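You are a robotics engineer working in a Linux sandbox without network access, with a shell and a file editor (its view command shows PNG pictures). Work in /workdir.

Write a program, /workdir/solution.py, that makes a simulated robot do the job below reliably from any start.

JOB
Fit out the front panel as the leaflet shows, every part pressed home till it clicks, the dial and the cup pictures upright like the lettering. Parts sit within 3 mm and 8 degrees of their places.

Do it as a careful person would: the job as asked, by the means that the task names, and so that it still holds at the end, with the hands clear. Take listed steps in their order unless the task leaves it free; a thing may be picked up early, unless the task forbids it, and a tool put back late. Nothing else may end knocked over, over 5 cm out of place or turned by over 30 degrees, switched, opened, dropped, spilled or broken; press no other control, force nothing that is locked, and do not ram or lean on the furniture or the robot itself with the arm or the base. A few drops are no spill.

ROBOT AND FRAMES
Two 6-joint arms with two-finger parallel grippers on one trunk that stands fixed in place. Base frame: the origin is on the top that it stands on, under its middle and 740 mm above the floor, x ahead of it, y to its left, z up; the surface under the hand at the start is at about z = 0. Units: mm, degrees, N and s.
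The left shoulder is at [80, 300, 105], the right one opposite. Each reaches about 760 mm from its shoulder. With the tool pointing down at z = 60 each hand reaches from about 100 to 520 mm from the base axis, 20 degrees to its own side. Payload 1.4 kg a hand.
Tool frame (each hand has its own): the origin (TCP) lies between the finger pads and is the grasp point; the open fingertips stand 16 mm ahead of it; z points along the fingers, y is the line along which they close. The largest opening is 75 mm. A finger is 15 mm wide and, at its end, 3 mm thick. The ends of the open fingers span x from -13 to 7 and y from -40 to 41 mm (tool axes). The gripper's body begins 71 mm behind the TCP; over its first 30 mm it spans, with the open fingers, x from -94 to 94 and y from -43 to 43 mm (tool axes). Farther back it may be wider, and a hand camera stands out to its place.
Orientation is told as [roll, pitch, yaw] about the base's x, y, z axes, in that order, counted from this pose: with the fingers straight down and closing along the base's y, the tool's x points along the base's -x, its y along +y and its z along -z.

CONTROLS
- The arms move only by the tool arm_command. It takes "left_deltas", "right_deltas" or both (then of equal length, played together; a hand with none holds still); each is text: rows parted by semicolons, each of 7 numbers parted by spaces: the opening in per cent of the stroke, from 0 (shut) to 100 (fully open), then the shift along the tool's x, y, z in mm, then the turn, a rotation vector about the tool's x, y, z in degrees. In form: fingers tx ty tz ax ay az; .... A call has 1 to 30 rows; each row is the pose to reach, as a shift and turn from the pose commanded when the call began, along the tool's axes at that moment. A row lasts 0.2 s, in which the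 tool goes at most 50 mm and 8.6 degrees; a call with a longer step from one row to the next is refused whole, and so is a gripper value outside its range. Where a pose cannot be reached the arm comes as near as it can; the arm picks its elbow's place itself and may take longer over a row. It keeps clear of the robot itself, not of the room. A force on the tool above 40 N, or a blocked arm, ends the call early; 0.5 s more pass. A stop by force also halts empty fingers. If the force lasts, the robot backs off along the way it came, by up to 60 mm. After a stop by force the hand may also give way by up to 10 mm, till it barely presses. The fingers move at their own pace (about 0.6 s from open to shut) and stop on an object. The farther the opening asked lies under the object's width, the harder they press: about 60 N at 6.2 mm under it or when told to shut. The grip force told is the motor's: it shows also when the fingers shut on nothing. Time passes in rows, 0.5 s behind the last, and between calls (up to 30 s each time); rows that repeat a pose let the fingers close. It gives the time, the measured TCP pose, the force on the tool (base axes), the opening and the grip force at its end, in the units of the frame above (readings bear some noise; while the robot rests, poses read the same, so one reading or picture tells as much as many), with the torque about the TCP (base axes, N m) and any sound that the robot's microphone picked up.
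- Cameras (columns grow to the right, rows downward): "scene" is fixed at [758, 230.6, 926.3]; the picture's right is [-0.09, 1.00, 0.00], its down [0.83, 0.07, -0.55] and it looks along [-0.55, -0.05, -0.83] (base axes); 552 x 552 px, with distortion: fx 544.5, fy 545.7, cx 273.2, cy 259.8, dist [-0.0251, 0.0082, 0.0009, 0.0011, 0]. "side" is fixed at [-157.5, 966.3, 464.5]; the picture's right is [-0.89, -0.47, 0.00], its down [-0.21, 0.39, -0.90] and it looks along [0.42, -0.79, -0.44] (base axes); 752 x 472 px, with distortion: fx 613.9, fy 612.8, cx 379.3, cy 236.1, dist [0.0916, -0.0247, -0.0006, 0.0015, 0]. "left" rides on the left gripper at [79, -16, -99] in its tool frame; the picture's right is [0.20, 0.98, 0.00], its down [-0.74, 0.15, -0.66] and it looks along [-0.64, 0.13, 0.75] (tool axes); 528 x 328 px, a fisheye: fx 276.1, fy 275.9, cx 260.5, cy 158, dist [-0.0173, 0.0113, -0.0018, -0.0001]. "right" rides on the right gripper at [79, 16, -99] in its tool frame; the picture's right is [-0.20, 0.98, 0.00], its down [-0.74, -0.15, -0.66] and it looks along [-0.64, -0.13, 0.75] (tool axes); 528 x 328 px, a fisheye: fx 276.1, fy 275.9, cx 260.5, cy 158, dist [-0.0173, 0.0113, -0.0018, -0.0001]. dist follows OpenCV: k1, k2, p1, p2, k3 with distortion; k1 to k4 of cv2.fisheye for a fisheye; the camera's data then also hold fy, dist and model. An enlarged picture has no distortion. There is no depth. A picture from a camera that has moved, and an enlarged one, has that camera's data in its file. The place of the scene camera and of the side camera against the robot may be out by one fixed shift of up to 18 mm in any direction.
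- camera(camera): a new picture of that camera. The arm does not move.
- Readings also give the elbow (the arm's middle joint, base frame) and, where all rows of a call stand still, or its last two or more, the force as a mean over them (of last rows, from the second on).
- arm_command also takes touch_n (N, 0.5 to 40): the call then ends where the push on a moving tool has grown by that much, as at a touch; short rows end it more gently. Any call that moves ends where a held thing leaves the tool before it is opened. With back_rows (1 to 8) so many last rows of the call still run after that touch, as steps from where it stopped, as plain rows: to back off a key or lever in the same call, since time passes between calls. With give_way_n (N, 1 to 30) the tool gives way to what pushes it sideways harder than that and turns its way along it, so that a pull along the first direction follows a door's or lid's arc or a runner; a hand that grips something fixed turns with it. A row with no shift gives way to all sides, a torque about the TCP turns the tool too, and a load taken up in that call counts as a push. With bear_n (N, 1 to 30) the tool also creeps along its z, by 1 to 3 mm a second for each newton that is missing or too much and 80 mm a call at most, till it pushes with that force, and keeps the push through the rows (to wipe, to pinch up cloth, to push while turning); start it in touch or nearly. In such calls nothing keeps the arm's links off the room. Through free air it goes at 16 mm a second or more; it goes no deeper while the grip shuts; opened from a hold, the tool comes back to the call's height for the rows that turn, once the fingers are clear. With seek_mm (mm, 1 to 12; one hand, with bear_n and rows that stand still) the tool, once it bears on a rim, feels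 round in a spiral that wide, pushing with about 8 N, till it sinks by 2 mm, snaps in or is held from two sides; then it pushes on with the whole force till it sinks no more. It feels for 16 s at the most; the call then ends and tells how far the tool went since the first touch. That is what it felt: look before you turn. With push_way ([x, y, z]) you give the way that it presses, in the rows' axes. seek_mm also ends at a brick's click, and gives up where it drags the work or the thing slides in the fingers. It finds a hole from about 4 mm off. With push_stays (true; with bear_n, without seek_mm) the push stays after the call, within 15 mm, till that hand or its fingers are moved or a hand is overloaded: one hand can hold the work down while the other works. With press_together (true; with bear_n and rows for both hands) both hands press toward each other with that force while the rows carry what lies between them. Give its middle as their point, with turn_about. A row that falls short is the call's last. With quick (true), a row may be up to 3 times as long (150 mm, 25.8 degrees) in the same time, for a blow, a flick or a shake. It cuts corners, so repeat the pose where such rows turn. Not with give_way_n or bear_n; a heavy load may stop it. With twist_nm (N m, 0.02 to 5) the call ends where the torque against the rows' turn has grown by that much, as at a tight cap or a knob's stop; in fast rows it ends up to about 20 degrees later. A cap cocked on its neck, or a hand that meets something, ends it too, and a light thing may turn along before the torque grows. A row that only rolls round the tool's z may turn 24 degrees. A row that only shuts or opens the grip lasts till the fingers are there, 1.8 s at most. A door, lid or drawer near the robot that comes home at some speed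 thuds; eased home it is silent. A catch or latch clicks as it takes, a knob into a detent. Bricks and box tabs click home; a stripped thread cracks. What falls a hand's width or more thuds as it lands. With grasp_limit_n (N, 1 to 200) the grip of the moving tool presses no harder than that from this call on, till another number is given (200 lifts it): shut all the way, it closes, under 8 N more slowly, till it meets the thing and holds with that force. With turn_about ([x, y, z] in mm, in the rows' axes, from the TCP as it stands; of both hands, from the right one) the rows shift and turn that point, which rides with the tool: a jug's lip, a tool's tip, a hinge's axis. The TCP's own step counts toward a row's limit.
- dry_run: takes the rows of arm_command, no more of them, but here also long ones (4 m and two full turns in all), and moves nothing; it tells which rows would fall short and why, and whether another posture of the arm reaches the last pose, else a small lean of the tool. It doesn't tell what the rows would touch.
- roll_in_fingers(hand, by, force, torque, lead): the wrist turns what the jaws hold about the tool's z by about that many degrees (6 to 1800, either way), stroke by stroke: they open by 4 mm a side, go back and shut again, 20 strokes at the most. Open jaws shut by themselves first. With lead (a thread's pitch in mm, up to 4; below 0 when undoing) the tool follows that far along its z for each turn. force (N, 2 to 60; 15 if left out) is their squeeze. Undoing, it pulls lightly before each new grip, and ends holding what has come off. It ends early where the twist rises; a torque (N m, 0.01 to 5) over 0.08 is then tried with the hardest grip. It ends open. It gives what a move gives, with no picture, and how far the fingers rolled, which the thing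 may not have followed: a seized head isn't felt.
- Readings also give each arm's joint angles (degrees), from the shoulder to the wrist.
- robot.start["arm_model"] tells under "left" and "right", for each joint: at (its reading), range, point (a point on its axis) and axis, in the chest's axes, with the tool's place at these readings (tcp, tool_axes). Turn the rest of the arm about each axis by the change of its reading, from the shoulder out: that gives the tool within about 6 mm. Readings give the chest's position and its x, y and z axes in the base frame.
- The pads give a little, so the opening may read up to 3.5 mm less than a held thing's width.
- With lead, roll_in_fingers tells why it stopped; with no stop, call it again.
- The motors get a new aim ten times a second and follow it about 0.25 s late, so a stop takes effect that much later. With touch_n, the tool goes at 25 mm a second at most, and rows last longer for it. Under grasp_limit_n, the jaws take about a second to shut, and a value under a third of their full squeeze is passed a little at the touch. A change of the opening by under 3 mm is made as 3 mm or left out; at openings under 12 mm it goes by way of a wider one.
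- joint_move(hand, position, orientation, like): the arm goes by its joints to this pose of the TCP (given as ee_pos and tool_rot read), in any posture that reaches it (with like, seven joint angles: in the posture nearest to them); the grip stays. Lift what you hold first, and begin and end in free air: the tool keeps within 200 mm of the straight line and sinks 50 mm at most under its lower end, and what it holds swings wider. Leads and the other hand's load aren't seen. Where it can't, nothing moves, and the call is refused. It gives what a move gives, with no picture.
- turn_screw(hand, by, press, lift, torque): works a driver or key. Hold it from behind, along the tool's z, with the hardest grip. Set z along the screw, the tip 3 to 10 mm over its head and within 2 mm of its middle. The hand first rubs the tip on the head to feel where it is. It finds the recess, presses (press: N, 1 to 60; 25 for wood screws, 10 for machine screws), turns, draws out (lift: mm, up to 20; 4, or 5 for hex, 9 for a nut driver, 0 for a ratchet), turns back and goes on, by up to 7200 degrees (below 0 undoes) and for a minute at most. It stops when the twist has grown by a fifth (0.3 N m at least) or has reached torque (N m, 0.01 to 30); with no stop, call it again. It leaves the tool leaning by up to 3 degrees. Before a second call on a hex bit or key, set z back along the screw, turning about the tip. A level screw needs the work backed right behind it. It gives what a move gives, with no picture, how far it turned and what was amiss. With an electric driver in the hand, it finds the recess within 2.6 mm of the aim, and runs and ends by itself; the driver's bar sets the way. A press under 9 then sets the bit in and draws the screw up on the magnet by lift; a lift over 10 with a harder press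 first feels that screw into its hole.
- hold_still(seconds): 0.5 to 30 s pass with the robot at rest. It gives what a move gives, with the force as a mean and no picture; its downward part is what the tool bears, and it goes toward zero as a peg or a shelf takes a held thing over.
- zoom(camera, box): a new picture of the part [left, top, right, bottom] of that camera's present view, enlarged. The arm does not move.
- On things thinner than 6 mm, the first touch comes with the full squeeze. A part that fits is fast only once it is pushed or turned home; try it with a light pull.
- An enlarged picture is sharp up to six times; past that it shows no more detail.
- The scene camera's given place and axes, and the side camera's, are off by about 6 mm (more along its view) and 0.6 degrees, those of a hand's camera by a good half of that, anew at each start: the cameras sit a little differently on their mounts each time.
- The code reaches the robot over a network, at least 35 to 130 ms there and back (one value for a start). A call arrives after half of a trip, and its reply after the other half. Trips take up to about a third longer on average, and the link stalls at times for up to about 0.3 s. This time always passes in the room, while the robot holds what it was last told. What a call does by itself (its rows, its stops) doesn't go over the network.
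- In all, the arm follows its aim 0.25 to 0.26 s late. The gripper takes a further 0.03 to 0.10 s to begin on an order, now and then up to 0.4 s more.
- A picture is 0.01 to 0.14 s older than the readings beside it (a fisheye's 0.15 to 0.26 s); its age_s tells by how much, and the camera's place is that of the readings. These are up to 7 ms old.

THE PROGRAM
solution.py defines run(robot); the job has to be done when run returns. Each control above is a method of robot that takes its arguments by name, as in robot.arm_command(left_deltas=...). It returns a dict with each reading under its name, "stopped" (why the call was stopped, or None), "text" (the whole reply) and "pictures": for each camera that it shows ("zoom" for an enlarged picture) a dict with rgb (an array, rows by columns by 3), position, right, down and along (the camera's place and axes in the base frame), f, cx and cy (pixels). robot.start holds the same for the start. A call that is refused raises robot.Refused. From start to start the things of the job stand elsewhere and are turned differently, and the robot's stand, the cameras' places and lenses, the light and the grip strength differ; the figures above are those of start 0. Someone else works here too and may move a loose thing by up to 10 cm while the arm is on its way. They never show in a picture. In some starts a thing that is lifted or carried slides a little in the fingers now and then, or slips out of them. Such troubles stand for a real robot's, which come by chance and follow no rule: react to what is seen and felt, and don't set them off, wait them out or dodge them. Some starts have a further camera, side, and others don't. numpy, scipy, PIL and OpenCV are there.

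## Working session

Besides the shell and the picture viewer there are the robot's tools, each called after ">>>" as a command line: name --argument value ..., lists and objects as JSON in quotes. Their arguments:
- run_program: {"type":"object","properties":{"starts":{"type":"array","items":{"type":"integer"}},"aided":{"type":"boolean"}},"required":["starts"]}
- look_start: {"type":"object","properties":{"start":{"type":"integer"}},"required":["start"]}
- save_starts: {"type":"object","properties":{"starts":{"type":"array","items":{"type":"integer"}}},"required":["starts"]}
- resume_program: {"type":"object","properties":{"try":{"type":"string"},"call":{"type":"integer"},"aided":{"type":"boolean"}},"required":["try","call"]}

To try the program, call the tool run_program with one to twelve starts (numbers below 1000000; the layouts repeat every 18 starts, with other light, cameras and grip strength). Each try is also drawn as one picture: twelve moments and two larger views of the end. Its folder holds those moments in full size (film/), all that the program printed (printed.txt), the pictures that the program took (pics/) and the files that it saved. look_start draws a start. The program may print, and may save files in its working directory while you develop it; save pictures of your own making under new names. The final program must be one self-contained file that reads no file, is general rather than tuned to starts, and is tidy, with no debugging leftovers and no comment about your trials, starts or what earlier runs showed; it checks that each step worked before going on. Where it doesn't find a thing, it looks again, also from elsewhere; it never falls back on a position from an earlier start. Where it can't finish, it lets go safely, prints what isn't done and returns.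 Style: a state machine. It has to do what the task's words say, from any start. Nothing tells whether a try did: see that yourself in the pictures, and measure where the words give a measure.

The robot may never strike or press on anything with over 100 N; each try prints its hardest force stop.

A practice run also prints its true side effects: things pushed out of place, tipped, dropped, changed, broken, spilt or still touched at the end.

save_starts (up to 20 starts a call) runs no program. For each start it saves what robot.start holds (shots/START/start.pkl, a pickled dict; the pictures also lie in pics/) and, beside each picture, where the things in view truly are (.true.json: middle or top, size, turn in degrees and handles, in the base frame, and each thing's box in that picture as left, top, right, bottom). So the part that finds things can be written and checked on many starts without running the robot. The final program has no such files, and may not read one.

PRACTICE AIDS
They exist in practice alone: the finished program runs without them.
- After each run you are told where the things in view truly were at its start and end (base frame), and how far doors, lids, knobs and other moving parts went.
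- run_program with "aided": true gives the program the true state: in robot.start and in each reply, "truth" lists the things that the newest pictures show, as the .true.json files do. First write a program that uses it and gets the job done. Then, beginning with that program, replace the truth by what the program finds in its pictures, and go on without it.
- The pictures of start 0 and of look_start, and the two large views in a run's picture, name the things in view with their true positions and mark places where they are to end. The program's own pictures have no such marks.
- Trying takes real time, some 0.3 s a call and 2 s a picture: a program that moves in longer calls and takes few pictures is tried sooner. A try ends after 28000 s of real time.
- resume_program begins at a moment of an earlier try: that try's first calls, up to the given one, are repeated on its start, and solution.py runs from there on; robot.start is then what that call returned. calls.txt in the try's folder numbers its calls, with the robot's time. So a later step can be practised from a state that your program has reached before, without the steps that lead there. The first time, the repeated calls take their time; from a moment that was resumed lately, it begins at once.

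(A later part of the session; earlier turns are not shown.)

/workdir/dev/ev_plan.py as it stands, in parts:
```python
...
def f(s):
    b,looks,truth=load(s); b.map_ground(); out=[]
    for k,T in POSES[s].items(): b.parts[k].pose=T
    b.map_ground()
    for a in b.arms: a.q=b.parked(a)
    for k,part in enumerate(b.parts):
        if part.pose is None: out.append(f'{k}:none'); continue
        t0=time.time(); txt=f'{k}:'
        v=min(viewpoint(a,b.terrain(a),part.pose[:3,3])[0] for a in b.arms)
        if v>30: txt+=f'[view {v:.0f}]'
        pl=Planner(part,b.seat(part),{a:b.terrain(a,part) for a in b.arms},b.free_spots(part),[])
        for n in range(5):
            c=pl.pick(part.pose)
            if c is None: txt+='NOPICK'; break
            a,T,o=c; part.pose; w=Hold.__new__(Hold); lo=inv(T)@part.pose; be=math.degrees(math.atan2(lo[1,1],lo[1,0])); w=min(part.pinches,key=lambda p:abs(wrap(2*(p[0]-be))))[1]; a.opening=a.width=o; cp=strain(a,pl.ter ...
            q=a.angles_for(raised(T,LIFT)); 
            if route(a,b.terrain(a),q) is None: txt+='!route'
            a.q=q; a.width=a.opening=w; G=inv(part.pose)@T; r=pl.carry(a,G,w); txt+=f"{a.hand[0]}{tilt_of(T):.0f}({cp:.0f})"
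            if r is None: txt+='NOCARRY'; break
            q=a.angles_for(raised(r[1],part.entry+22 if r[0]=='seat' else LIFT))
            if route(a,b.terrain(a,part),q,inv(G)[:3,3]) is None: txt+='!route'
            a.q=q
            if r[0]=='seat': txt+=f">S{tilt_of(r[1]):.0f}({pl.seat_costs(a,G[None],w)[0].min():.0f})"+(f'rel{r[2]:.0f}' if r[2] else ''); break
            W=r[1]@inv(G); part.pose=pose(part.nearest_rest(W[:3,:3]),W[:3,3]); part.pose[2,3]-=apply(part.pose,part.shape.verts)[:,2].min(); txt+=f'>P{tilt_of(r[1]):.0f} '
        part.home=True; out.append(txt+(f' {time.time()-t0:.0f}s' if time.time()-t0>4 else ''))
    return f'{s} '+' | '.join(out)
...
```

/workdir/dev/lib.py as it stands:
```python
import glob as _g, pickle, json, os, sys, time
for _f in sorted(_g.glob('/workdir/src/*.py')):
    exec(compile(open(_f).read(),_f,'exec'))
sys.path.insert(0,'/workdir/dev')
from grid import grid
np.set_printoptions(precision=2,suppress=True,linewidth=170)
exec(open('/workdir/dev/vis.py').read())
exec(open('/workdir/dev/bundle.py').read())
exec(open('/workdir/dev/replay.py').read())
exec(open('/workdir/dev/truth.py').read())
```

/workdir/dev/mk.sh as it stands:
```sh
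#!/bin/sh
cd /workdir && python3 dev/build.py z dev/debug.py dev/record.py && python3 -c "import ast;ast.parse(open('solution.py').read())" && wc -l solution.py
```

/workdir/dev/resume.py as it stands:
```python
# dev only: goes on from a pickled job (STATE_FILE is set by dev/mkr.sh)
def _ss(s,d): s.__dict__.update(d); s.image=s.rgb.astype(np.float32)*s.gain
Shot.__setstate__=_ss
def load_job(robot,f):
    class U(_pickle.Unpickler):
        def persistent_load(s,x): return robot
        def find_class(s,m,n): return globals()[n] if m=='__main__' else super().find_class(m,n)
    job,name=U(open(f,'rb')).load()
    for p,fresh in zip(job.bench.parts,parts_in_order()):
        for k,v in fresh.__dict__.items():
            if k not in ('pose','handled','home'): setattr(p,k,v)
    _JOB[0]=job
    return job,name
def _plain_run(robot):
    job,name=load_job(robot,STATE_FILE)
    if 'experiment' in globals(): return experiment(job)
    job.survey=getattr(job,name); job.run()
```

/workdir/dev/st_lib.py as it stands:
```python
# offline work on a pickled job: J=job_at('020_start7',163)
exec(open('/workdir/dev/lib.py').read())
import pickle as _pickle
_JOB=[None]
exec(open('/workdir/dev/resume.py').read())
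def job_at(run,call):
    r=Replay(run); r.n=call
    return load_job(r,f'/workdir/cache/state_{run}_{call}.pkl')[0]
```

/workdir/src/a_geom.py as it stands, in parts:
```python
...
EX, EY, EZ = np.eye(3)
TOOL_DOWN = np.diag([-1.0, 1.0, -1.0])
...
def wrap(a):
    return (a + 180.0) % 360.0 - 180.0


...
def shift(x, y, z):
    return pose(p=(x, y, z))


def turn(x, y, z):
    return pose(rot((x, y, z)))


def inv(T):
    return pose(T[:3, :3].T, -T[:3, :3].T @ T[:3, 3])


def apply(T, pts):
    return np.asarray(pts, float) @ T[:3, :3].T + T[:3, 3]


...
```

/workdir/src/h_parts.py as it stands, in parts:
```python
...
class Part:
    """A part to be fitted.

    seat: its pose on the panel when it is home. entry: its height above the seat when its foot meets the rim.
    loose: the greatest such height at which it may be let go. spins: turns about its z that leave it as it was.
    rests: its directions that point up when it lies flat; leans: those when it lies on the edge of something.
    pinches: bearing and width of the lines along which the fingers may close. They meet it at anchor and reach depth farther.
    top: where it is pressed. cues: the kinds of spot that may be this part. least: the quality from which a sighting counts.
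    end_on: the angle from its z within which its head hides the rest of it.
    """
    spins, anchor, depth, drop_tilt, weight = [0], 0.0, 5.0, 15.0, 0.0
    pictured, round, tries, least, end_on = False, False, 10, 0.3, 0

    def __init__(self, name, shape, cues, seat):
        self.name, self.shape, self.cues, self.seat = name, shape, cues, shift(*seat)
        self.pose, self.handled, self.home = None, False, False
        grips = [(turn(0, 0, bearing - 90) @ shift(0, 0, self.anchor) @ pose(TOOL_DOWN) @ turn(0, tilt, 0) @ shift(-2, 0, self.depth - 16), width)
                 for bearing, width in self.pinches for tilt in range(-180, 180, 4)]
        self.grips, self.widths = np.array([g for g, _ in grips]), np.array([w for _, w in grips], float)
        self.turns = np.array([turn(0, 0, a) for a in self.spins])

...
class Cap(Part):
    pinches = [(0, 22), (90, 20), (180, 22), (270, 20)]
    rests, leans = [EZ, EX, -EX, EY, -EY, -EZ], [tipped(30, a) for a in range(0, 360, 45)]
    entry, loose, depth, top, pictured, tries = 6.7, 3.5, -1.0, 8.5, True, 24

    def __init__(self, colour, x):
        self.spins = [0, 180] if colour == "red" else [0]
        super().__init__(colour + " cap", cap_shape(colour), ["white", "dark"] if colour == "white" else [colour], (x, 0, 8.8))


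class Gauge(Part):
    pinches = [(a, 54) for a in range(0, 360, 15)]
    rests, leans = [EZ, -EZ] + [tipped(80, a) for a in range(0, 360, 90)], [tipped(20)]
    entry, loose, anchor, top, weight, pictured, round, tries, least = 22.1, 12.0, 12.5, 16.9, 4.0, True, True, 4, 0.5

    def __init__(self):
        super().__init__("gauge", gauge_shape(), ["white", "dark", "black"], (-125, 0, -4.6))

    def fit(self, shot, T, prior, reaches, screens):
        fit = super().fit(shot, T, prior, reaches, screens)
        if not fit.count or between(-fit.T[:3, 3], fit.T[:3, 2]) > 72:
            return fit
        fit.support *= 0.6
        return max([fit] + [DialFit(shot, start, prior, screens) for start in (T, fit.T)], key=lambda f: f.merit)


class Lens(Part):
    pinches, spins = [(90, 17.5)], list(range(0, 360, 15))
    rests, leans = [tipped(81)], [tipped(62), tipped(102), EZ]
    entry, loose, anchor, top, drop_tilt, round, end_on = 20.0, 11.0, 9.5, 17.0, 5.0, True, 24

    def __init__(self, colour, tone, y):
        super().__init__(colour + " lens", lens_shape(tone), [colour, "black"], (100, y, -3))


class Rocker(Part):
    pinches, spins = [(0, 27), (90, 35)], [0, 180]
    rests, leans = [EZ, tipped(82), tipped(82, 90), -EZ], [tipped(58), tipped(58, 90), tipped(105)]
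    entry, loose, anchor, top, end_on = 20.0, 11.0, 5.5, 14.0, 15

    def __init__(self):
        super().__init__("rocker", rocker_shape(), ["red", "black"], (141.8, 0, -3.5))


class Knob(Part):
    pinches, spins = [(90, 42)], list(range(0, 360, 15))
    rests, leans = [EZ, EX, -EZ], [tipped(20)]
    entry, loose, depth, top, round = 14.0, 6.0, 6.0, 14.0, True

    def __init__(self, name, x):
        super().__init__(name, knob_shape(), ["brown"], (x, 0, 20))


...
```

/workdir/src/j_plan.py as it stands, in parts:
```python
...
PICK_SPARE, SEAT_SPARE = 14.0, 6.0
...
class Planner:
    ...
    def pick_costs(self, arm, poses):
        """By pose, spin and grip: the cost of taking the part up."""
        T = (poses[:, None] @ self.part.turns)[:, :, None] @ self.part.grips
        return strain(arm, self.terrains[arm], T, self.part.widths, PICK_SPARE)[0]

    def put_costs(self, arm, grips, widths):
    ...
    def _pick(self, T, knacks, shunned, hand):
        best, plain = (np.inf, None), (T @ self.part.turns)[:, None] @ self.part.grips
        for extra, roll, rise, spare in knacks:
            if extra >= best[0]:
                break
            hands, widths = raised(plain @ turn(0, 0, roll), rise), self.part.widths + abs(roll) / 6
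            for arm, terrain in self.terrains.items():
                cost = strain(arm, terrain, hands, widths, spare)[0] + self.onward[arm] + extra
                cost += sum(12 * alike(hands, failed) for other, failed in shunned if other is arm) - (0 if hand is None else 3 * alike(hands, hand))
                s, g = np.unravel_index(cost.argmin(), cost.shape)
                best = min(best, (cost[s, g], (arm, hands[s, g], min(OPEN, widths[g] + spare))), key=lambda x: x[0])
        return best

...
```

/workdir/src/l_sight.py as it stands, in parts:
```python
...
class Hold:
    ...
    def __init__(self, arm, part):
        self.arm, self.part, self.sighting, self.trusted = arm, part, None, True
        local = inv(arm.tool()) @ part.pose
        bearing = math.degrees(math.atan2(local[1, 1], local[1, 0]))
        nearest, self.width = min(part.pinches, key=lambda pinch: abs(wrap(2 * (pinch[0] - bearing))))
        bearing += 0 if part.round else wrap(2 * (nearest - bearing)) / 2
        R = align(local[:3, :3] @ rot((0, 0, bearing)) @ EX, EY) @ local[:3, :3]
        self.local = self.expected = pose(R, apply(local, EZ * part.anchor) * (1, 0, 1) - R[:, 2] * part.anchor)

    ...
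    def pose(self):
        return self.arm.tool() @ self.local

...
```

View /workdir/pics/g.png

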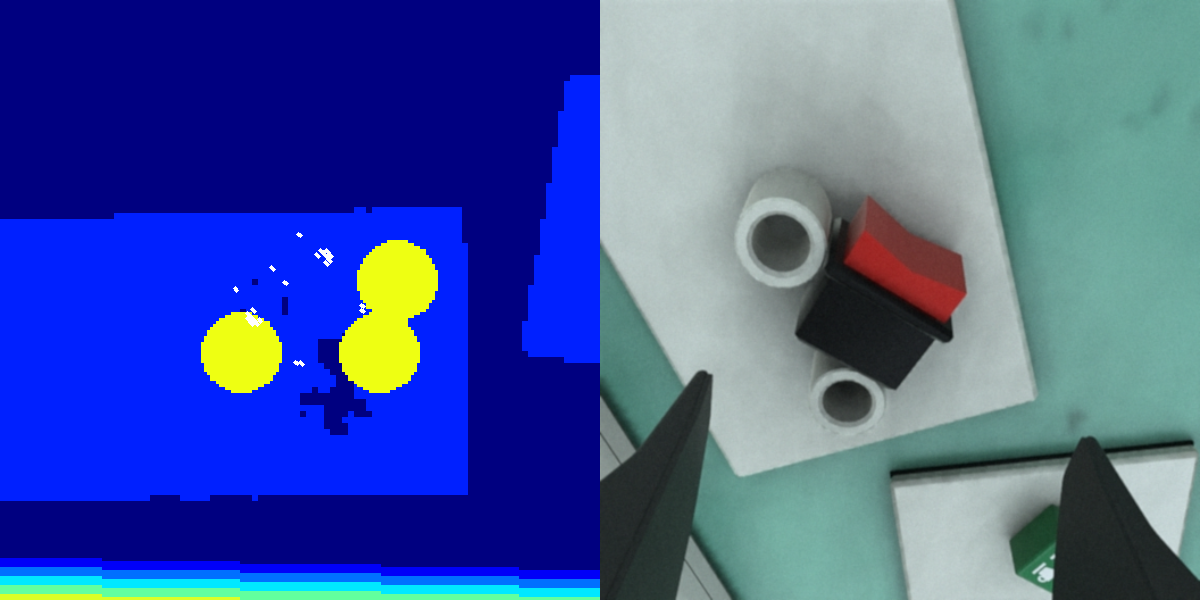

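```bash
cd /workdir; cat > dev/sub.py <<'E'
def sub(f,a,b,n=1):
    f='/workdir/'+f; s=open(f).read(); assert s.count(a)==n,(f,a,s.count(a)); open(f,'w').write(s.replace(a,b))
E
python3 - <<'E'
exec(open('/workdir/dev/sub.py').read())
f='src/h_parts.py'
sub(f,'''    pinches: bearing and width of the lines along which the fingers may close. They meet it at anchor and reach depth farther.
''','''    pinches: bearing, width and height of the lines along which the fingers may close; they reach depth farther.
    Those at another height than the first are for tight places.
''')
sub(f,'spins, anchor, depth, drop_tilt, weight = [0], 0.0, 5.0, 15.0, 0.0','spins, depth, drop_tilt, weight = [0], 5.0, 15.0, 0.0')
sub(f,'''        grips = [(turn(0, 0, bearing - 90) @ shift(0, 0, self.anchor) @ pose(TOOL_DOWN) @ turn(0, tilt, 0) @ shift(-2, 0, self.depth - 16), width)
                 for bearing, width in self.pinches for tilt in range(-180, 180, 4)]
        self.grips, self.widths = np.array([g for g, _ in grips]), np.array([w for _, w in grips], float)
''','''        grips = [(turn(0, 0, bearing - 90) @ shift(0, 0, z) @ pose(TOOL_DOWN) @ turn(0, tilt, 0) @ shift(-2, 0, self.depth - 16), width, z)
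                 for bearing, width, z in self.pinches for tilt in range(-180, 180, 4)]
        self.grips, self.widths, heights = (np.array(x, float) for x in zip(*grips))
        self.awkward = 7.0 * (heights != heights[0])
''')
sub(f,'pinches = [(0, 22), (90, 20), (180, 22), (270, 20)]','pinches = [(0, 22, 0), (90, 20, 0), (180, 22, 0), (270, 20, 0)]')
sub(f,'[(a, 54) for a in range(0, 360, 15)]','[(a, 54, 12.5) for a in range(0, 360, 15)]')
sub(f,'entry, loose, anchor, top, weight, pictured, round, tries, least = 22.1, 12.0, 12.5, 16.9,','entry, loose, top, weight, pictured, round, tries, least = 22.1, 12.0, 16.9,')
sub(f,'[(90, 17.5)], list','[(90, 17.5, 9.5), (90, 12, -6)], list')
sub(f,'entry, loose, anchor, top, drop_tilt, round, end_on = 20.0, 11.0, 9.5, 17.0,','entry, loose, top, drop_tilt, round, end_on = 20.0, 11.0, 17.0,')
sub(f,'[(0, 27), (90, 35)], [0, 180]','[(0, 27, 5.5), (90, 35, 5.5), (90, 28, 15), (90, 29, -8)], [0, 180]')
sub(f,'entry, loose, anchor, top, end_on = 20.0, 11.0, 5.5, 14.0, 15','entry, loose, top, end_on = 20.0, 11.0, 14.0, 15')
sub(f,'[(90, 42)], list','[(90, 42, 0)], list')
f='src/l_sight.py'
sub(f,'''        nearest, self.width = min(part.pinches, key=lambda pinch: abs(wrap(2 * (pinch[0] - bearing))))
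''','''        height = apply(inv(local), (2, 0, 16 - part.depth))[2]
        nearest, self.width, z = min(part.pinches, key=lambda pinch: abs(wrap(2 * (pinch[0] - bearing))) + abs(pinch[2] - height))
''')
sub(f,'apply(local, EZ * part.anchor) * (1, 0, 1) - R[:, 2] * part.anchor','apply(local, EZ * z) * (1, 0, 1) - R[:, 2] * z')
f='src/j_plan.py'
sub(f,'self.part.widths, PICK_SPARE)[0]\n','self.part.widths, PICK_SPARE)[0] + self.part.awkward\n')
sub(f,'+ self.onward[arm] + extra','+ self.onward[arm] + self.part.awkward + extra')
sub('dev/ev_plan.py',"w=min(part.pinches,key=lambda p:abs(wrap(2*(p[0]-be))))[1];","hh=apply(inv(lo),(2,0,16-part.depth))[2]; _,w,zz=min(part.pinches,key=lambda p:abs(wrap(2*(p[0]-be)))+abs(p[2]-hh)); txt+='*'*(zz!=part.pinches[0][2]);")
sub('dev/ev_plan.py',"        if part.pose is None: out","        if k<6 or k>8: part.home=True; continue\n        if part.pose is None: out")
E
grep -n "anchor" src/*.py | grep -v "arm.anchor\|anchored\|self.anchor()\|def anchor"; python3 dev/ev_plan.py 2>&1 | cut -c1-420
```

```text
src/i_terrain.py:37:            coarse = cv2.dilate(self.heights, np.ones((4, 4), np.uint8), anchor=(0, 0))[::4, ::4]
0 6:l12(2)>P1 r45(3)>S36(5)rel3 | 7:l3(0)>P1 l41(3)>S40(6)rel8 | 8:l31(2)>P33 r0(0)>S0(2)rel5
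1 6:l3(0)>P1 r45(3)>S36(5)rel3 | 7:l45(4)>S36(5)rel3 | 8:r10(1)>P10 r38(2)>S44(9)rel7 5s
2 6:r37(4)>S44(7)rel3 | 7:l43(4)>S40(8)rel5 | 8:r21(1)>P22 r38(2)>S44(9)rel7 5s
3 6:l37(4)>S48(11)rel4 | 7:r7(0)>P7 r45(3)>S36(5)rel4 5s | 8:r33(2)>S24(3)rel7
4 6:r37(4)>S44(7)rel3 | 7:r45(3)>S36(5)rel3 | 8:r42(4)>P35 r4(0)>S4(2)rel5 4s
5 6:r23(8)>P19 r45(3)>S36(5)rel4 | 7:l11(0)>P11 l41(3)>S40(6)rel3 | 8:r46(3)>S36(5)rel7
6 6:l6(0)>P1 l45(3)>S36(5)rel3 | 7:r45(3)>S36(5)rel3 | 8:*l12(inf)>P6 l42(5)>S40(8)rel7
7 6:l49(4)>S32(4)rel2 | 7:r16(2)>P15 l45(3)>S36(5)rel3 4s | 8:r2(0)>P2 *l46(3)>S36(5)rel3 5s
8 6:r7(0)>P7 r45(3)>S36(8)rel4 | 7:r3(0)>P3 r41(3)>S40(6)rel3 | 8:r2(0)>P2 r42(5)>S40(8)rel7 4s
9 6:l41(3)>S28(4)rel5 | 7:l29(3)>S52(8)rel7 | 8:r2(0)>P2 r42(5)>S40(10)rel7 5s
10 6:r45(10)>S36(6)rel4 | 7:l19(1)>P19 l45(3)>S36(5)rel3 | 8:r38(2)>S44(9)rel7
11 6:r1(0)>P1 r45(3)>S36(5)rel4 5s | 7:r35(6)>S52(12)rel8 5s | 8:*r6(0)>P6 r38(2)>S44(7)rel7 5s
12 6:r12(0)>P35 r37(2)>S44(7)rel3 4s | 7:r34(2)>S48(11)rel5 | 8:r2(0)>P2 l46(3)>S36(5)rel7 5s
13 6:r37(4)>S44(9)rel2 | 7:r41(3)>S40(6)rel3 | 8:l42(3)>P35 l0(0)>S0(2)rel5 5s
14 6:r37(4)>S44(7)rel2 | 7:r41(3)>S40(6)rel3 | 8:r42(3)>S40(6)rel7
15 6:r42(11)>S40(6)rel10 | 7:r3(0)>P1 r45(3)>S36(5)rel4 | 8:r2(0)>P2 r46(3)>S36(6)rel7 4s
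16 6:r41(3)>S40(6)rel3 | 7:l37(4)>S44(7)rel3 | 8:r42(5)>S40(8)rel7
17 6:r13(2)>P38 r37(2)>S44(7)rel3 | 7:r31(5)>S52(10)rel8 | 8:r46(3)>P36 r0(0)>S0(2)rel5
```

```bash
cd /workdir; dev/mk.sh; cp solution.py runs/021_solution.py; python3 -c "import ast;ast.parse(open('solution.py').read())"
```

```text
2555 solution.py
```

>>> run_program --starts '[20,22,24,25,26,28,29,30,31,33,34,35]'

```text
start 20: the program ran to its end; ended at 1171 s after 518 calls; force stops 0; side effects: none; picture: runs/021_start20/film.png
truly, at the start (base frame, mm): front panel middle [255.0, 147.0, 27.0], turned -90.0 degrees; white button cap middle [126.0, 260.0, 9.0], turned -97.0 degrees; yellow button cap middle [273.0, 440.0, 9.0], turned -168.0 degrees; green button cap middle [488.0, 288.0, 9.0], turned 49.0 degrees; blue button cap middle [225.0, 446.0, 9.0], turned -123.0 degrees; red button cap middle [509.0, 431.0, 9.0], turned 56.0 degrees; panel gauge middle [169.0, -151.0, 18.0], turned -76.0 degrees; green pilot lens middle [353.0, -176.0, 8.0], turned -139.0 degrees; orange pilot lens middle [374.0, -253.0, 8.0], turned -144.0 degrees; mains rocker middle [474.0, -15.0, 13.0], turned -179.0 degrees; walnut knob middle [124.0, 468.0, 14.0], turned 25.0 degrees; walnut knob middle [213.0, -260.0, 14.0], turned 93.0 degrees; kitting board middle [405.0, 255.0, 4.0], turned -90.0 degrees; brass union nut middle [584.0, -397.0, 12.0], turned -91.0 degrees; brass union nut middle [621.0, -397.0, 12.0], turned 162.0 degrees; leaflet middle [620.0, 128.0, 133.0], turned -90.0 degrees
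truly, at the end (base frame, mm): front panel middle [255.0, 146.0, 27.0], turned -90.0 degrees; white button cap middle [255.0, 213.0, 43.0], turned -91.0 degrees; yellow button cap middle [255.0, 182.0, 43.0], turned -90.0 degrees; green button cap middle [255.0, 151.0, 43.0], turned -91.0 degrees; blue button cap middle [254.0, 120.0, 43.0], turned -90.0 degrees; red button cap middle [254.0, 89.0, 43.0], turned -89.0 degrees; panel gauge middle [255.0, 271.0, 28.0], turned -90.0 degrees; green pilot lens middle [276.0, 46.0, 31.0], turned -45.0 degrees; mains rocker middle [254.0, 4.0, 31.0], turned -91.0 degrees; walnut knob middle [256.0, 336.0, 54.0], turned -67.0 degrees; walnut knob middle [253.0, -44.0, 54.0], turned 0.0 degrees
All parts are fitted.
calls 518 real 2472 cpu 197 began 32:28

start 22: the program ran to its end; ended at 1949 s after 811 calls; force stops 0; side effects: none; picture: runs/021_start22/film.png
truly, at the start (base frame, mm): front panel middle [255.0, 90.0, 27.0], turned -90.0 degrees; white button cap middle [396.0, 234.0, 14.0], turned -62.0 degrees; yellow button cap middle [255.0, 379.0, 9.0], turned -78.0 degrees; green button cap middle [469.0, 127.0, 17.0], turned 58.0 degrees; blue button cap middle [286.0, 427.0, 9.0], turned -180.0 degrees; red button cap middle [345.0, 394.0, 9.0], turned 32.0 degrees; panel gauge middle [269.0, -198.0, 18.0], turned 59.0 degrees; green pilot lens middle [420.0, 180.0, 16.0], turned 69.0 degrees; orange pilot lens middle [372.0, -241.0, 8.0], turned 162.0 degrees; mains rocker middle [584.0, -156.0, 13.0], turned -12.0 degrees; walnut knob middle [207.0, 447.0, 14.0], turned -115.0 degrees; walnut knob middle [112.0, -92.0, 14.0], turned -11.0 degrees; kitting board middle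 [455.0, 231.0, 4.0], turned -90.0 degrees; brass union nut middle [584.0, -397.0, 12.0], turned -91.0 degrees; brass union nut middle [584.0, -430.0, 12.0], turned -15.0 degrees; kitting board middle [405.0, -55.0, 15.0], turned -90.0 degrees
truly, at the end (base frame, mm): front panel middle [255.0, 90.0, 27.0], turned -90.0 degrees; white button cap middle [255.0, 157.0, 43.0], turned -90.0 degrees; yellow button cap middle [255.0, 126.0, 43.0], turned -90.0 degrees; green button cap middle [255.0, 95.0, 43.0], turned -90.0 degrees; blue button cap middle [255.0, 64.0, 43.0], turned -90.0 degrees; red button cap middle [255.0, 33.0, 43.0], turned -90.0 degrees; panel gauge middle [255.0, 215.0, 28.0], turned -90.0 degrees; green pilot lens middle [277.0, -10.0, 31.0], turned -42.0 degrees; orange pilot lens middle [233.0, -10.0, 31.0], turned 178.0 degrees; mains rocker middle [255.0, -52.0, 31.0], turned -89.0 degrees; walnut knob middle [255.0, -100.0, 54.0], turned -151.0 degrees; walnut knob middle [255.0, 280.0, 54.0], turned -103.0 degrees
All parts are fitted.
calls 811 real 3160 cpu 310 began 32:09

start 24: the simulator could not run this start; take another

start 25: the program ran to its end; ended at 3632 s after 1035 calls; force stops 0; side effects: none; picture: runs/021_start25/film.png
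truly, at the start (base frame, mm): front panel middle [303.0, 228.0, 27.0], turned 62.0 degrees; white button cap middle [601.0, 414.0, 9.0], turned -15.0 degrees; yellow button cap middle [713.0, 219.0, 9.0], turned -12.0 degrees; green button cap middle [524.0, 60.0, 12.0], turned 126.0 degrees; blue button cap middle [496.0, 227.0, 11.0], turned 121.0 degrees; red button cap middle [473.0, 1.0, 9.0], turned -80.0 degrees; panel gauge middle [250.0, -148.0, 22.0], turned -119.0 degrees; green pilot lens middle [393.0, -71.0, 8.0], turned 79.0 degrees; orange pilot lens middle [552.0, 257.0, 16.0], turned -72.0 degrees; mains rocker middle [148.0, -113.0, 13.0], turned -49.0 degrees; walnut knob middle [535.0, 392.0, 14.0], turned -174.0 degrees; walnut knob middle [140.0, -13.0, 14.0], turned 0.0 degrees; brass union nut middle [203.0, -411.0, 12.0], turned -136.0 degrees; brass union nut middle [229.0, -438.0, 12.0], turned 117.0 degrees; kitting board middle [546.0, 182.0, 4.0], turned -131.0 degrees; brass union nut middle [180.0, -435.0, 12.0], turned -60.0 degrees
truly, at the end (base frame, mm): front panel middle [303.0, 228.0, 27.0], turned 62.0 degrees; white button cap middle [601.0, 414.0, 9.0], turned -15.0 degrees; yellow button cap middle [713.0, 219.0, 9.0], turned -12.0 degrees; green button cap middle [524.0, 60.0, 12.0], turned 126.0 degrees; blue button cap middle [496.0, 227.0, 11.0], turned 121.0 degrees; red button cap middle [473.0, 1.0, 9.0], turned -80.0 degrees; panel gauge middle [248.0, -151.0, 22.0], turned -121.0 degrees; green pilot lens middle [393.0, -71.0, 8.0], turned 79.0 degrees; orange pilot lens middle [552.0, 257.0, 16.0], turned -72.0 degrees; mains rocker middle [148.0, -113.0, 13.0], turned -49.0 degrees; walnut knob middle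 [535.0, 392.0, 14.0], turned -174.0 degrees; walnut knob middle [140.0, -13.0, 14.0], turned 0.0 degrees; brass union nut middle [157.0, -458.0, 12.0], turned 86.0 degrees; brass union nut middle [180.0, -435.0, 12.0], turned -60.0 degrees; brass union nut middle [203.0, -411.0, 12.0], turned -136.0 degrees; parts bin middle [219.0, -474.0, 30.0], turned -135.0 degrees
Not fitted: white cap, yellow cap, green cap, blue cap, red cap, gauge, orange lens, green lens, rocker, steam knob, water knob
calls 1035 real 4396 cpu 686 began 32:00

start 26: the simulator could not run this start; take another

start 28: the simulator could not run this start; take another

start 29: the program ran to its end; ended at 1182 s after 531 calls; force stops 0; side effects: none; picture: runs/021_start29/film.png
truly, at the start (base frame, mm): front panel middle [215.0, -18.0, 27.0], turned -94.0 degrees; white button cap middle [384.0, 400.0, 9.0], turned -51.0 degrees; yellow button cap middle [378.0, 40.0, 17.0], turned -38.0 degrees; green button cap middle [287.0, 304.0, 9.0], turned 93.0 degrees; blue button cap middle [111.0, 115.0, 9.0], turned 26.0 degrees; red button cap middle [435.0, 125.0, 17.0], turned 7.0 degrees; panel gauge middle [449.0, -218.0, 24.0], turned -70.0 degrees; green pilot lens middle [198.0, -321.0, 8.0], turned -105.0 degrees; orange pilot lens middle [315.0, -279.0, 8.0], turned -98.0 degrees; mains rocker middle [414.0, -99.0, 21.0], turned -147.0 degrees; walnut knob middle [161.0, 322.0, 14.0], turned -154.0 degrees; walnut knob middle [265.0, -419.0, 14.0], turned -118.0 degrees; kitting board middle [403.0, 155.0, 4.0], turned -90.0 degrees; kitting board middle [388.0, -119.0, 15.0], turned -88.0 degrees; brass union nut middle [584.0, -497.0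, 12.0], turned -91.0 degrees; leaflet middle [613.0, 64.0, 133.0], turned -81.0 degrees
truly, at the end (base frame, mm): front panel middle [215.0, -17.0, 27.0], turned -94.0 degrees; white button cap middle [219.0, 50.0, 43.0], turned -94.0 degrees; yellow button cap middle [217.0, 19.0, 43.0], turned -93.0 degrees; green button cap middle [215.0, -12.0, 43.0], turned -94.0 degrees; blue button cap middle [213.0, -43.0, 43.0], turned -94.0 degrees; red button cap middle [211.0, -74.0, 43.0], turned -94.0 degrees; panel gauge middle [223.0, 108.0, 28.0], turned -94.0 degrees; green pilot lens middle [230.0, -118.0, 31.0], turned -57.0 degrees; orange pilot lens middle [186.0, -115.0, 31.0], turned -60.0 degrees; mains rocker middle [206.0, -159.0, 31.0], turned -93.0 degrees; walnut knob middle [228.0, 172.0, 54.0], turned -174.0 degrees; walnut knob middle [202.0, -207.0, 54.0], turned 140.0 degrees
All parts are fitted.
calls 531 real 2515 cpu 209 began 32:08

start 30: the simulator could not run this start; take another

start 31: the program ran to its end; ended at 1196 s after 581 calls; force stops 0; side effects: none; picture: runs/021_start31/film.png
truly, at the start (base frame, mm): front panel middle [238.0, 109.0, 27.0], turned -81.0 degrees; white button cap middle [293.0, 401.0, 9.0], turned -13.0 degrees; yellow button cap middle [467.0, 249.0, 12.0], turned -18.0 degrees; green button cap middle [513.0, 103.0, 9.0], turned 70.0 degrees; blue button cap middle [246.0, 383.0, 9.0], turned 112.0 degrees; red button cap middle [358.0, 253.0, 17.0], turned -24.0 degrees; panel gauge middle [441.0, -106.0, 26.0], turned -33.0 degrees; green pilot lens middle [209.0, -158.0, 8.0], turned -91.0 degrees; orange pilot lens middle [165.0, -198.0, 8.0], turned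 -143.0 degrees; mains rocker middle [496.0, 4.0, 13.0], turned -66.0 degrees; walnut knob middle [368.0, 482.0, 14.0], turned 47.0 degrees; walnut knob middle [357.0, -196.0, 14.0], turned -156.0 degrees; kitting board middle [405.0, 255.0, 4.0], turned -90.0 degrees; brass union nut middle [584.0, -397.0, 12.0], turned -91.0 degrees; brass union nut middle [584.0, -430.0, 12.0], turned -15.0 degrees; brass union nut middle [621.0, -397.0, 12.0], turned 162.0 degrees
truly, at the end (base frame, mm): front panel middle [237.0, 109.0, 27.0], turned -81.0 degrees; white button cap middle [227.0, 175.0, 43.0], turned -81.0 degrees; yellow button cap middle [232.0, 144.0, 43.0], turned -81.0 degrees; green button cap middle [237.0, 113.0, 43.0], turned -81.0 degrees; blue button cap middle [242.0, 83.0, 43.0], turned -81.0 degrees; red button cap middle [246.0, 52.0, 43.0], turned -82.0 degrees; panel gauge middle [218.0, 232.0, 28.0], turned -82.0 degrees; green pilot lens middle [275.0, 13.0, 31.0], turned -80.0 degrees; orange pilot lens middle [231.0, 6.0, 31.0], turned -64.0 degrees; mains rocker middle [260.0, -32.0, 31.0], turned -82.0 degrees; walnut knob middle [208.0, 296.0, 54.0], turned 38.0 degrees; walnut knob middle [267.0, -79.0, 54.0], turned 112.0 degrees
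All parts are fitted.
calls 581 real 2572 cpu 207 began 31:33

start 33: the program ran to its end; ended at 2411 s after 1049 calls; force stops 0; side effects: none; picture: runs/021_start33/film.png
truly, at the start (base frame, mm): front panel middle [230.0, -231.0, 27.0], turned -93.0 degrees; white button cap middle [569.0, 36.0, 9.0], turned -17.0 degrees; yellow button cap middle [407.0, -200.0, 9.0], turned -153.0 degrees; green button cap middle [325.0, 187.0, 9.0], turned 131.0 degrees; blue button cap middle [423.0, -129.0, 17.0], turned -8.0 degrees; red button cap middle [196.0, 90.0, 9.0], turned 163.0 degrees; panel gauge middle [427.0, -485.0, 26.0], turned 69.0 degrees; green pilot lens middle [261.0, -505.0, 8.0], turned -160.0 degrees; orange pilot lens middle [338.0, -321.0, 16.0], turned 3.0 degrees; mains rocker middle [396.0, -58.0, 21.0], turned -165.0 degrees; walnut knob middle [97.0, 73.0, 14.0], turned -117.0 degrees; walnut knob middle [143.0, -545.0, 14.0], turned 135.0 degrees; kitting board middle [410.0, -385.0, 15.0], turned -68.0 degrees; leaflet middle [637.0, -240.0, 133.0], turned -88.0 degrees; kitting board middle [405.0, -45.0, 4.0], turned -90.0 degrees
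truly, at the end (base frame, mm): front panel middle [231.0, -215.0, 27.0], turned -94.0 degrees; white button cap middle [235.0, -149.0, 43.0], turned -94.0 degrees; yellow button cap middle [233.0, -180.0, 43.0], turned -93.0 degrees; green button cap middle [231.0, -210.0, 43.0], turned -93.0 degrees; blue button cap middle [229.0, -241.0, 43.0], turned -94.0 degrees; red button cap middle [227.0, -272.0, 43.0], turned 87.0 degrees; panel gauge middle [239.0, -91.0, 28.0], turned -94.0 degrees; green pilot lens middle [246.0, -317.0, 31.0], turned 60.0 degrees; orange pilot lens middle [202.0, -314.0, 31.0], turned 167.0 degrees; mains rocker middle [221.0, -357.0, 31.0], turned -94.0 degrees; walnut knob middle [243.0, -26.0, 54.0], turned -174.0 degrees; walnut knob middle [218.0, -405.0, 54.0], turned 176.0 degrees; kitting board middle [410.0, -385.0, 15.0], turned -68.0 degrees
All parts are fitted.
calls 1049 real 3999 cpu 271 began 32:04

start 34: the simulator could not run this start; take another

start 35: the simulator could not run this start; take another
```

```bash
cd /workdir; ls -d runs/021*; for s in 24 26 28; do ls runs/021_start$s 2>/dev/null | head -3; tail -2 runs/021_start$s/debug.txt 2>/dev/null | cut -c1-150; done; for s in 25 33 22; do dev/st 021_start$s; done; df -h /workdir | tail -1; free -g | head -2
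```

```text
runs/021_solution.py
runs/021_start20
runs/021_start22
runs/021_start24
runs/021_start25
runs/021_start26
runs/021_start28
runs/021_start29
runs/021_start30
runs/021_start31
runs/021_start33
runs/021_start34
runs/021_start35
debug.txt
pics
printed.txt
73 == take_stock   t 91.40
76   sight water knob [102. 502.  14.] s0.77 a0.79 q0.54 sh1.0 [105.4 517.7  15. ] up [-0. -0.  1.] flat True v1
debug.txt
pics
printed.txt
108   sight white cap [ 320.  -373.6   16.5] s0.32 a1.00 q0.23 sh1.0 [ 316.8 -363.7   16.5] up [ 0. -0. -1.] flat True v31
108   sight white cap [360.  70.  14.] s0.95 a0.96 q0.74 sh1.0 [365.4  68.5   8.8] up [0. 0. 1.] flat True v32
debug.txt
pics
printed.txt
0 == survey   t 0.00
56   panel True [234.4 -10.7 271.9]
surv take 
129 [white cap] appr seek appr gras seek appr seek appr gras seek appr seek appr gras seek appr seek appr gras seek appr seek appr gras seek appr seek appr gras seek appr seek appr gras seek appr gras seek appr seek appr gras seek appr seek appr gras seek appr seek appr gras seek appr seek appr gras seek appr seek appr gras seek appr seek appr gras seek appr gras seek appr seek appr gras seek appr seek appr gras seek

surv take 
108 [white cap] appr gras carr look set_ seek ok
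154 [yellow cap] ok
182 [green cap] appr gras carr look set_ seek ok
237 [blue cap] ok
263 [red cap] ok
293 [gauge right] appr gras carr alig inse chec pres *snap chec 
342 [orange lens] appr gras carr alig inse alig inse alig inse alig inse alig inse alig inse alig inse alig inse mist carr look set_ seek appr gras carr alig inse alig inse alig inse alig inse alig inse alig inse alig inse alig inse mist carr look set_ seek appr gras carr alig inse alig inse alig carr look set_ seek appr gras carr alig inse alig inse alig inse alig inse alig inse alig inse alig inse chec seek appr gr
876 [green lens] appr gras carr look set_ seek appr gras carr alig inse chec pres *snap chec 
936 [rocker right] appr gras carr look set_ seek appr gras carr alig inse chec pres *snap chec 
991 [steam knob] ok
1019 [water knob] ok
1048 [right t] fini repo 

surv take 
139 [white cap] appr seek appr gras seek appr seek appr gras seek appr gras carr look set_ seek ok
388 [yellow cap] ok
415 [green cap] ok
444 [blue cap] ok
468 [red cap] ok
492 [gauge left] appr gras carr alig inse chec pres *snap chec 
539 [orange lens] appr gras carr alig inse chec pres *snap chec 
590 [green lens] appr gras carr alig inse chec pres *snap chec 
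637 [rocker right] appr gras carr look set_ seek appr gras carr alig inse chec pres *snap chec 
700 [steam knob] seek ok
779 [water knob] ok
809 [left t] fini repo 

/dev/vda        252G  4.8G   77G   6% /
               total        used        free      shared  buff/cache   available
Mem:               3           0           3           0           0           3
```

```bash
cd /workdir; W=175 dev/lg 021_start25 "sight|again|pick|==" 60 160 | grep -v "== " | head -60; W=175 dev/lg 021_start22 "sight (white|gauge)|again" 60 230 | head -40
```

```text
78 sight water knob [514. 382. 14.] s0.86 a0.82 q0.61 sh1.0 [535.2 391.6 10.2] up [0. -0. 1.] flat True v1
80 sight steam knob [128. -18. 14.] s0.76 a0.84 q0.56 sh1.0 [140.7 -14.1 15.1] up [0. 0. 1.] flat True v2
82 sight rocker [140. -106. 14.] s0.88 a0.96 q0.73 sh1.0 [147.5 -115.8 13.6] up [1. 0. 0.1] flat True v3
84 sight green lens [518. 60. 14.] s0.32 a0.56 q0.13 sh1.0 [522.1 56.7 18.3] up [-0.1 -0.1 1. ] flat False v4
86 sight green lens [394. -84. 14.] s0.85 a0.82 q0.56 sh1.0 [392.2 -73.3 9.5] up [1. 0.1 0.2] flat True v5
88 sight orange lens [550. 268. 14.] s0.86 a0.75 q0.51 sh1.0 [552.7 255.3 16.4] up [1. 0. 0.2] flat True v6
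90 sight gauge [394. 44. 26.] s0.12 a0.95 q0.11 sh1.0 [387.5 52.2 33.3] up [-0.2 -0.3 0.9] flat False v7
92 sight gauge [362. 12. 26.] s0.11 a0.98 q0.10 sh0.9 [396.2 11.8 32.7] up [0.4 -0.1 0.9] flat False v8
94 sight gauge [252. -158. 14.] s0.89 a0.95 q0.78 sh1.0 [246.7 -151.6 20.9] up [-0.1 0. 1. ] flat True v9
96 sight red cap [462. 0. 14.] s0.93 a0.93 q0.68 sh1.0 [473.5 -0.2 7.7] up [0.1 -0.1 1. ] flat False v10
98 sight blue cap [488. 224. 14.] s0.81 a0.86 q0.55 sh1.0 [495.3 224.8 10.6] up [1. -0. 0.] flat True v11
100 sight blue cap [495.3 224.8 10.6] s0.80 a0.84 q0.58 sh1.0 [493.9 227.5 10.6] up [-1. 0. 0.] flat True v12
100 sight green cap [518. 60. 14.] s0.66 a0.83 q0.46 sh1.0 [525.6 55.3 6.4] up [-0. 0. 1.] flat True v13
102 sight yellow cap [690. 224. 14.] s0.78 a0.84 q0.52 sh1.0 [700.9 221.7 9.2] up [0.1 -0. -1. ] flat False v14
104 sight yellow cap [700.9 221.7 9.2] s0.22 a0.61 q0.11 sh1.0 [685.5 204.9 21.7] up [0.4 0.3 0.8] flat False v15
106 sight yellow cap [700.9 221.7 9.2] s0.80 a0.88 q0.60 sh1.0 [709.5 219.6 5.6] up [-0. 0. 1.] flat True v16
106 sight white cap [394. 44. 26.] s0.51 a1.00 q0.40 sh1.0 [380.4 82.2 17.9] up [-0. 1. -0.] flat True v17
106 sight white cap [362. 12. 26.] s0.20 a1.00 q0.15 sh1.0 [380.4 32.1 16.5] up [0. 0. -1.] flat True v18
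109 sight white cap [-50. 314. 14.] s0.52 a0.71 q0.26 sh1.0 [-87.6 308.7 8.5] up [0. -0. -1.] flat True v19
111 sight white cap [-87.6 308.7 8.5] s0.48 a0.64 q0.22 sh1.0 [-110.5 291.6 9.9] up [0. -1. -0.] flat True v20
113 sight white cap [322. 124. 14.] s0.29 a0.99 q0.21 sh1.0 [355.6 64.5 9.9] up [-0. -1. -0.] flat True v21
115 sight white cap [355.6 64.5 9.9] s0.44 a0.98 q0.34 sh1.0 [376.4 84.6 8.5] up [-0. -0. -1.] flat True v22
117 sight white cap [572. 298. 14.] s0.47 a1.00 q0.37 sh1.0 [587.4 292.9 16.7] up [-0. -0. -1.] flat True v23
119 sight white cap [406. 280. 14.] s0.00 a0.00 q0.00 sh0.0 [379.6 278.8 18.1] up [-0.4 0.3 0.9] flat False v24
121 sight white cap [376. 224. 14.] s0.00 a0.00 q0.00 sh0.0 [361.6 241.2 16.4] up [-0.5 0. 0.9] flat False v25
123 sight white cap [380.4 82.2 17.9] s0.41 a0.99 q0.32 sh1.0 [378.3 85.9 8.5] up [-0. -0. -1.] flat True v26
125 sight white cap [378.3 85.9 8.5] s0.41 a1.00 q0.32 sh1.0 [360.2 71.9 16.5] up [-0. -0. -1.] flat True v27
129 sight white cap [360.2 71.9 16.5] s0.42 a1.00 q0.34 sh1.0 [378.2 69.7 16.5] up [0. -0. -1.] flat True v28
129 pick right tilt 33.98 y -0.00 [385.8 76.5 33.2] open 36.00
131 again None v29
133 sight white cap [380.4 82.2 17.9] s0.50 a1.00 q0.37 sh1.0 [381.7 84.4 16.6] up [0. 0. -1.] flat True v30
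138 sight white cap [381.7 84.4 16.6] s0.43 a0.99 q0.34 sh1.0 [377. 93.4 16.5] up [0. -0. -1.] flat True v31
140 sight white cap [377. 93.4 16.5] s0.47 a1.00 q0.37 sh1.0 [370.9 78.4 16.5] up [0. -0. -1.] flat True v32
144 sight white cap [370.9 78.4 16.5] s0.42 a1.00 q0.33 sh1.0 [381.4 69.9 16.5] up [0. 0. -1.] flat True v33
144 pick right tilt 40.00 y 0.00 [388.1 77.5 30.9] open 34.00
146 again None v34
146 pick right tilt 40.00 y 0.00 [388.1 77.5 30.9] open 34.00
157 sight white cap [381.7 84.4 16.6] s0.50 a1.00 q0.37 sh1.0 [381.9 84.7 16.5] up [-0. 0. -1.] flat True v35
108 sight gauge [406. 42. 26.] s0.24 a0.96 q0.21 sh1.0 [411.1 24.4 26. ] up [0. -0. 1.] flat True v16
108 sight gauge [408. -4. 26.] s0.27 a0.70 q0.17 sh1.0 [406.5 29.4 42.7] up [-0.6 0.1 0.8] flat False v17
111 sight gauge [-40. 390. 14.] s0.04 a0.36 q0.01 sh0.4 [19.3 346.9 23. ] up [1. 0. -0.] flat False v18
111 sight gauge [114. -82. 14.] s0.06 a0.00 q0.00 sh1.0 [103.9 -96. 29.2] up [1. -0. 0.2] flat False v19
114 sight gauge [538. -408. 26.] s0.37 a0.11 q0.04 sh1.0 [570.6 -408.5 23.7] up [0.5 0.8 0.1] flat False v20
114 sight gauge [-128. 408. 14.] s0.15 a0.90 q0.12 sh0.8 [-153.9 388.8 18. ] up [0. -0. 1.] flat True v21
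114 sight gauge [404. 158. 14.] s0.08 a0.99 q0.07 sh0.7 [431.9 142.9 17.5] up [-0. -0. 1.] flat True v22
116 sight gauge [276. -210. 14.] s0.91 a0.98 q0.81 sh1.0 [268.4 -196.9 19.3] up [0. -0. 1.] flat True v23
122 sight white cap [406. 42. 26.] s0.39 a1.00 q0.31 sh1.0 [438.2 50.1 16.5] up [0. 0. -1.] flat True v28
122 sight white cap [408. -4. 26.] s0.24 a1.00 q0.19 sh1.0 [437.8 22.7 16.6] up [-0. -0. -1.] flat True v29
124 sight white cap [437.8 22.7 16.6] s0.35 a1.00 q0.27 sh1.0 [442.9 20.8 16.5] up [0. 0. -1.] flat True v30
124 sight white cap [-40. 390. 14.] s0.00 a0.06 q0.00 sh1.0 [-52.7 349.3 14.9] up [-1. 0. -0.] flat False v31
124 sight white cap [114. -82. 14.] s0.24 a0.95 q0.16 sh1.0 [106. -94.5 8.5] up [0. -0. -1.] flat True v32
124 sight white cap [538. -408. 26.] s0.20 a0.14 q0.02 sh1.0 [566.3 -436.6 18.1] up [-0.4 -0.4 0.9] flat False v33
124 sight white cap [-128. 408. 14.] s0.47 a0.99 q0.36 sh1.0 [-138.2 422.1 16.5] up [-0. -0. -1.] flat True v34
124 sight white cap [404. 158. 14.] s0.34 a1.00 q0.26 sh0.9 [415.1 152.7 16.5] up [-0. 0. -1.] flat True v35
126 sight white cap [136. 402. 14.] s0.04 a0.08 q0.00 sh1.0 [96.2 396.6 14.7] up [1. 0. -0.] flat False v36
128 sight white cap [438. 126. 14.] s0.40 a1.00 q0.31 sh1.0 [419. 128.5 16.5] up [0. -0. -1.] flat True v37
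131 sight white cap [-138.2 422.1 16.5] s0.29 a0.98 q0.22 sh1.0 [-140.2 403.7 17.9] up [-0. 1. 0.] flat True v38
133 sight white cap [-138.2 422.1 16.5] s0.32 a0.53 q0.13 sh1.0 [-137.7 419.5 16.5] up [-0. 0. -1.] flat True v39
135 sight white cap [419. 128.5 16.5] s0.47 a1.00 q0.37 sh1.0 [415.5 116.8 8.5] up [-0. -0. -1.] flat True v40
137 sight white cap [415.5 116.8 8.5] s0.31 a1.00 q0.25 sh1.0 [408.2 111.4 18.9] up [1. -0. 0.] flat True v41
139 sight white cap [415.5 116.8 8.5] s0.43 a1.00 q0.33 sh1.0 [417. 134.3 8.5] up [0. -0. -1.] flat True v42
141 again None v43
143 sight white cap [415.5 116.8 8.5] s0.34 a1.00 q0.27 sh1.0 [420.4 125.1 16.5] up [0. -0. -1.] flat True v44
144 sight white cap [415.5 116.8 8.5] s0.41 a1.00 q0.32 sh1.0 [377.1 64.9 16.5] up [-0. 0. -1.] flat True v45
146 sight white cap [377.1 64.9 16.5] s0.42 a1.00 q0.33 sh1.0 [369.4 59.2 16.5] up [0. 0. -1.] flat True v46
148 sight white cap [369.4 59.2 16.5] s0.43 a1.00 q0.34 sh1.0 [367.1 58.2 8.5] up [0. 0. -1.] flat True v47
150 sight white cap [367.1 58.2 8.5] s0.36 a1.00 q0.29 sh1.0 [375. 64.2 16.5] up [-0. 0. -1.] flat True v48
155 sight white cap [367.1 58.2 8.5] s0.37 a1.00 q0.29 sh1.0 [371.1 35.9 16.5] up [0. -0. -1.] flat True v49
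157 sight white cap [415.5 116.8 8.5] s0.45 a1.00 q0.33 sh1.0 [414. 119.8 8.5] up [-0. -0. -1.] flat True v50
162 sight white cap [414. 119.8 8.5] s0.50 a1.00 q0.37 sh0.9 [413.8 136.6 8.5] up [-0. 0. -1.] flat True v51
167 sight white cap [413.8 136.6 8.5] s0.38 a0.97 q0.29 sh1.0 [415.1 118.5 8.5] up [0. -0. -1.] flat True v52
172 sight white cap [413.8 136.6 8.5] s0.38 a1.00 q0.30 sh1.0 [421.2 128.8 16.5] up [0. -0. -1.] flat True v53
174 again [413.2 137.6 7.3] moved [-0.5 1. -1.2 -0. 0. -0.4] v54
182 sight white cap [413.2 137.6 7.3] s0.41 a1.00 q0.32 sh1.0 [418.3 129. 16.5] up [0. 0. -1.] flat True v55
184 sight white cap [418.3 129. 16.5] s0.40 a0.99 q0.31 sh1.0 [414.2 116.6 8.5] up [0. -0. -1.] flat True v56
186 sight white cap [414.2 116.6 8.5] s0.42 a1.00 q0.33 sh1.0 [416.8 115.7 8.6] up [-0. -0. -1.] flat True v57
188 sight white cap [416.8 115.7 8.6] s0.42 a1.00 q0.32 sh1.0 [417.5 134.3 8.5] up [-0. 0. -1.] flat True v58
190 again None v59
```

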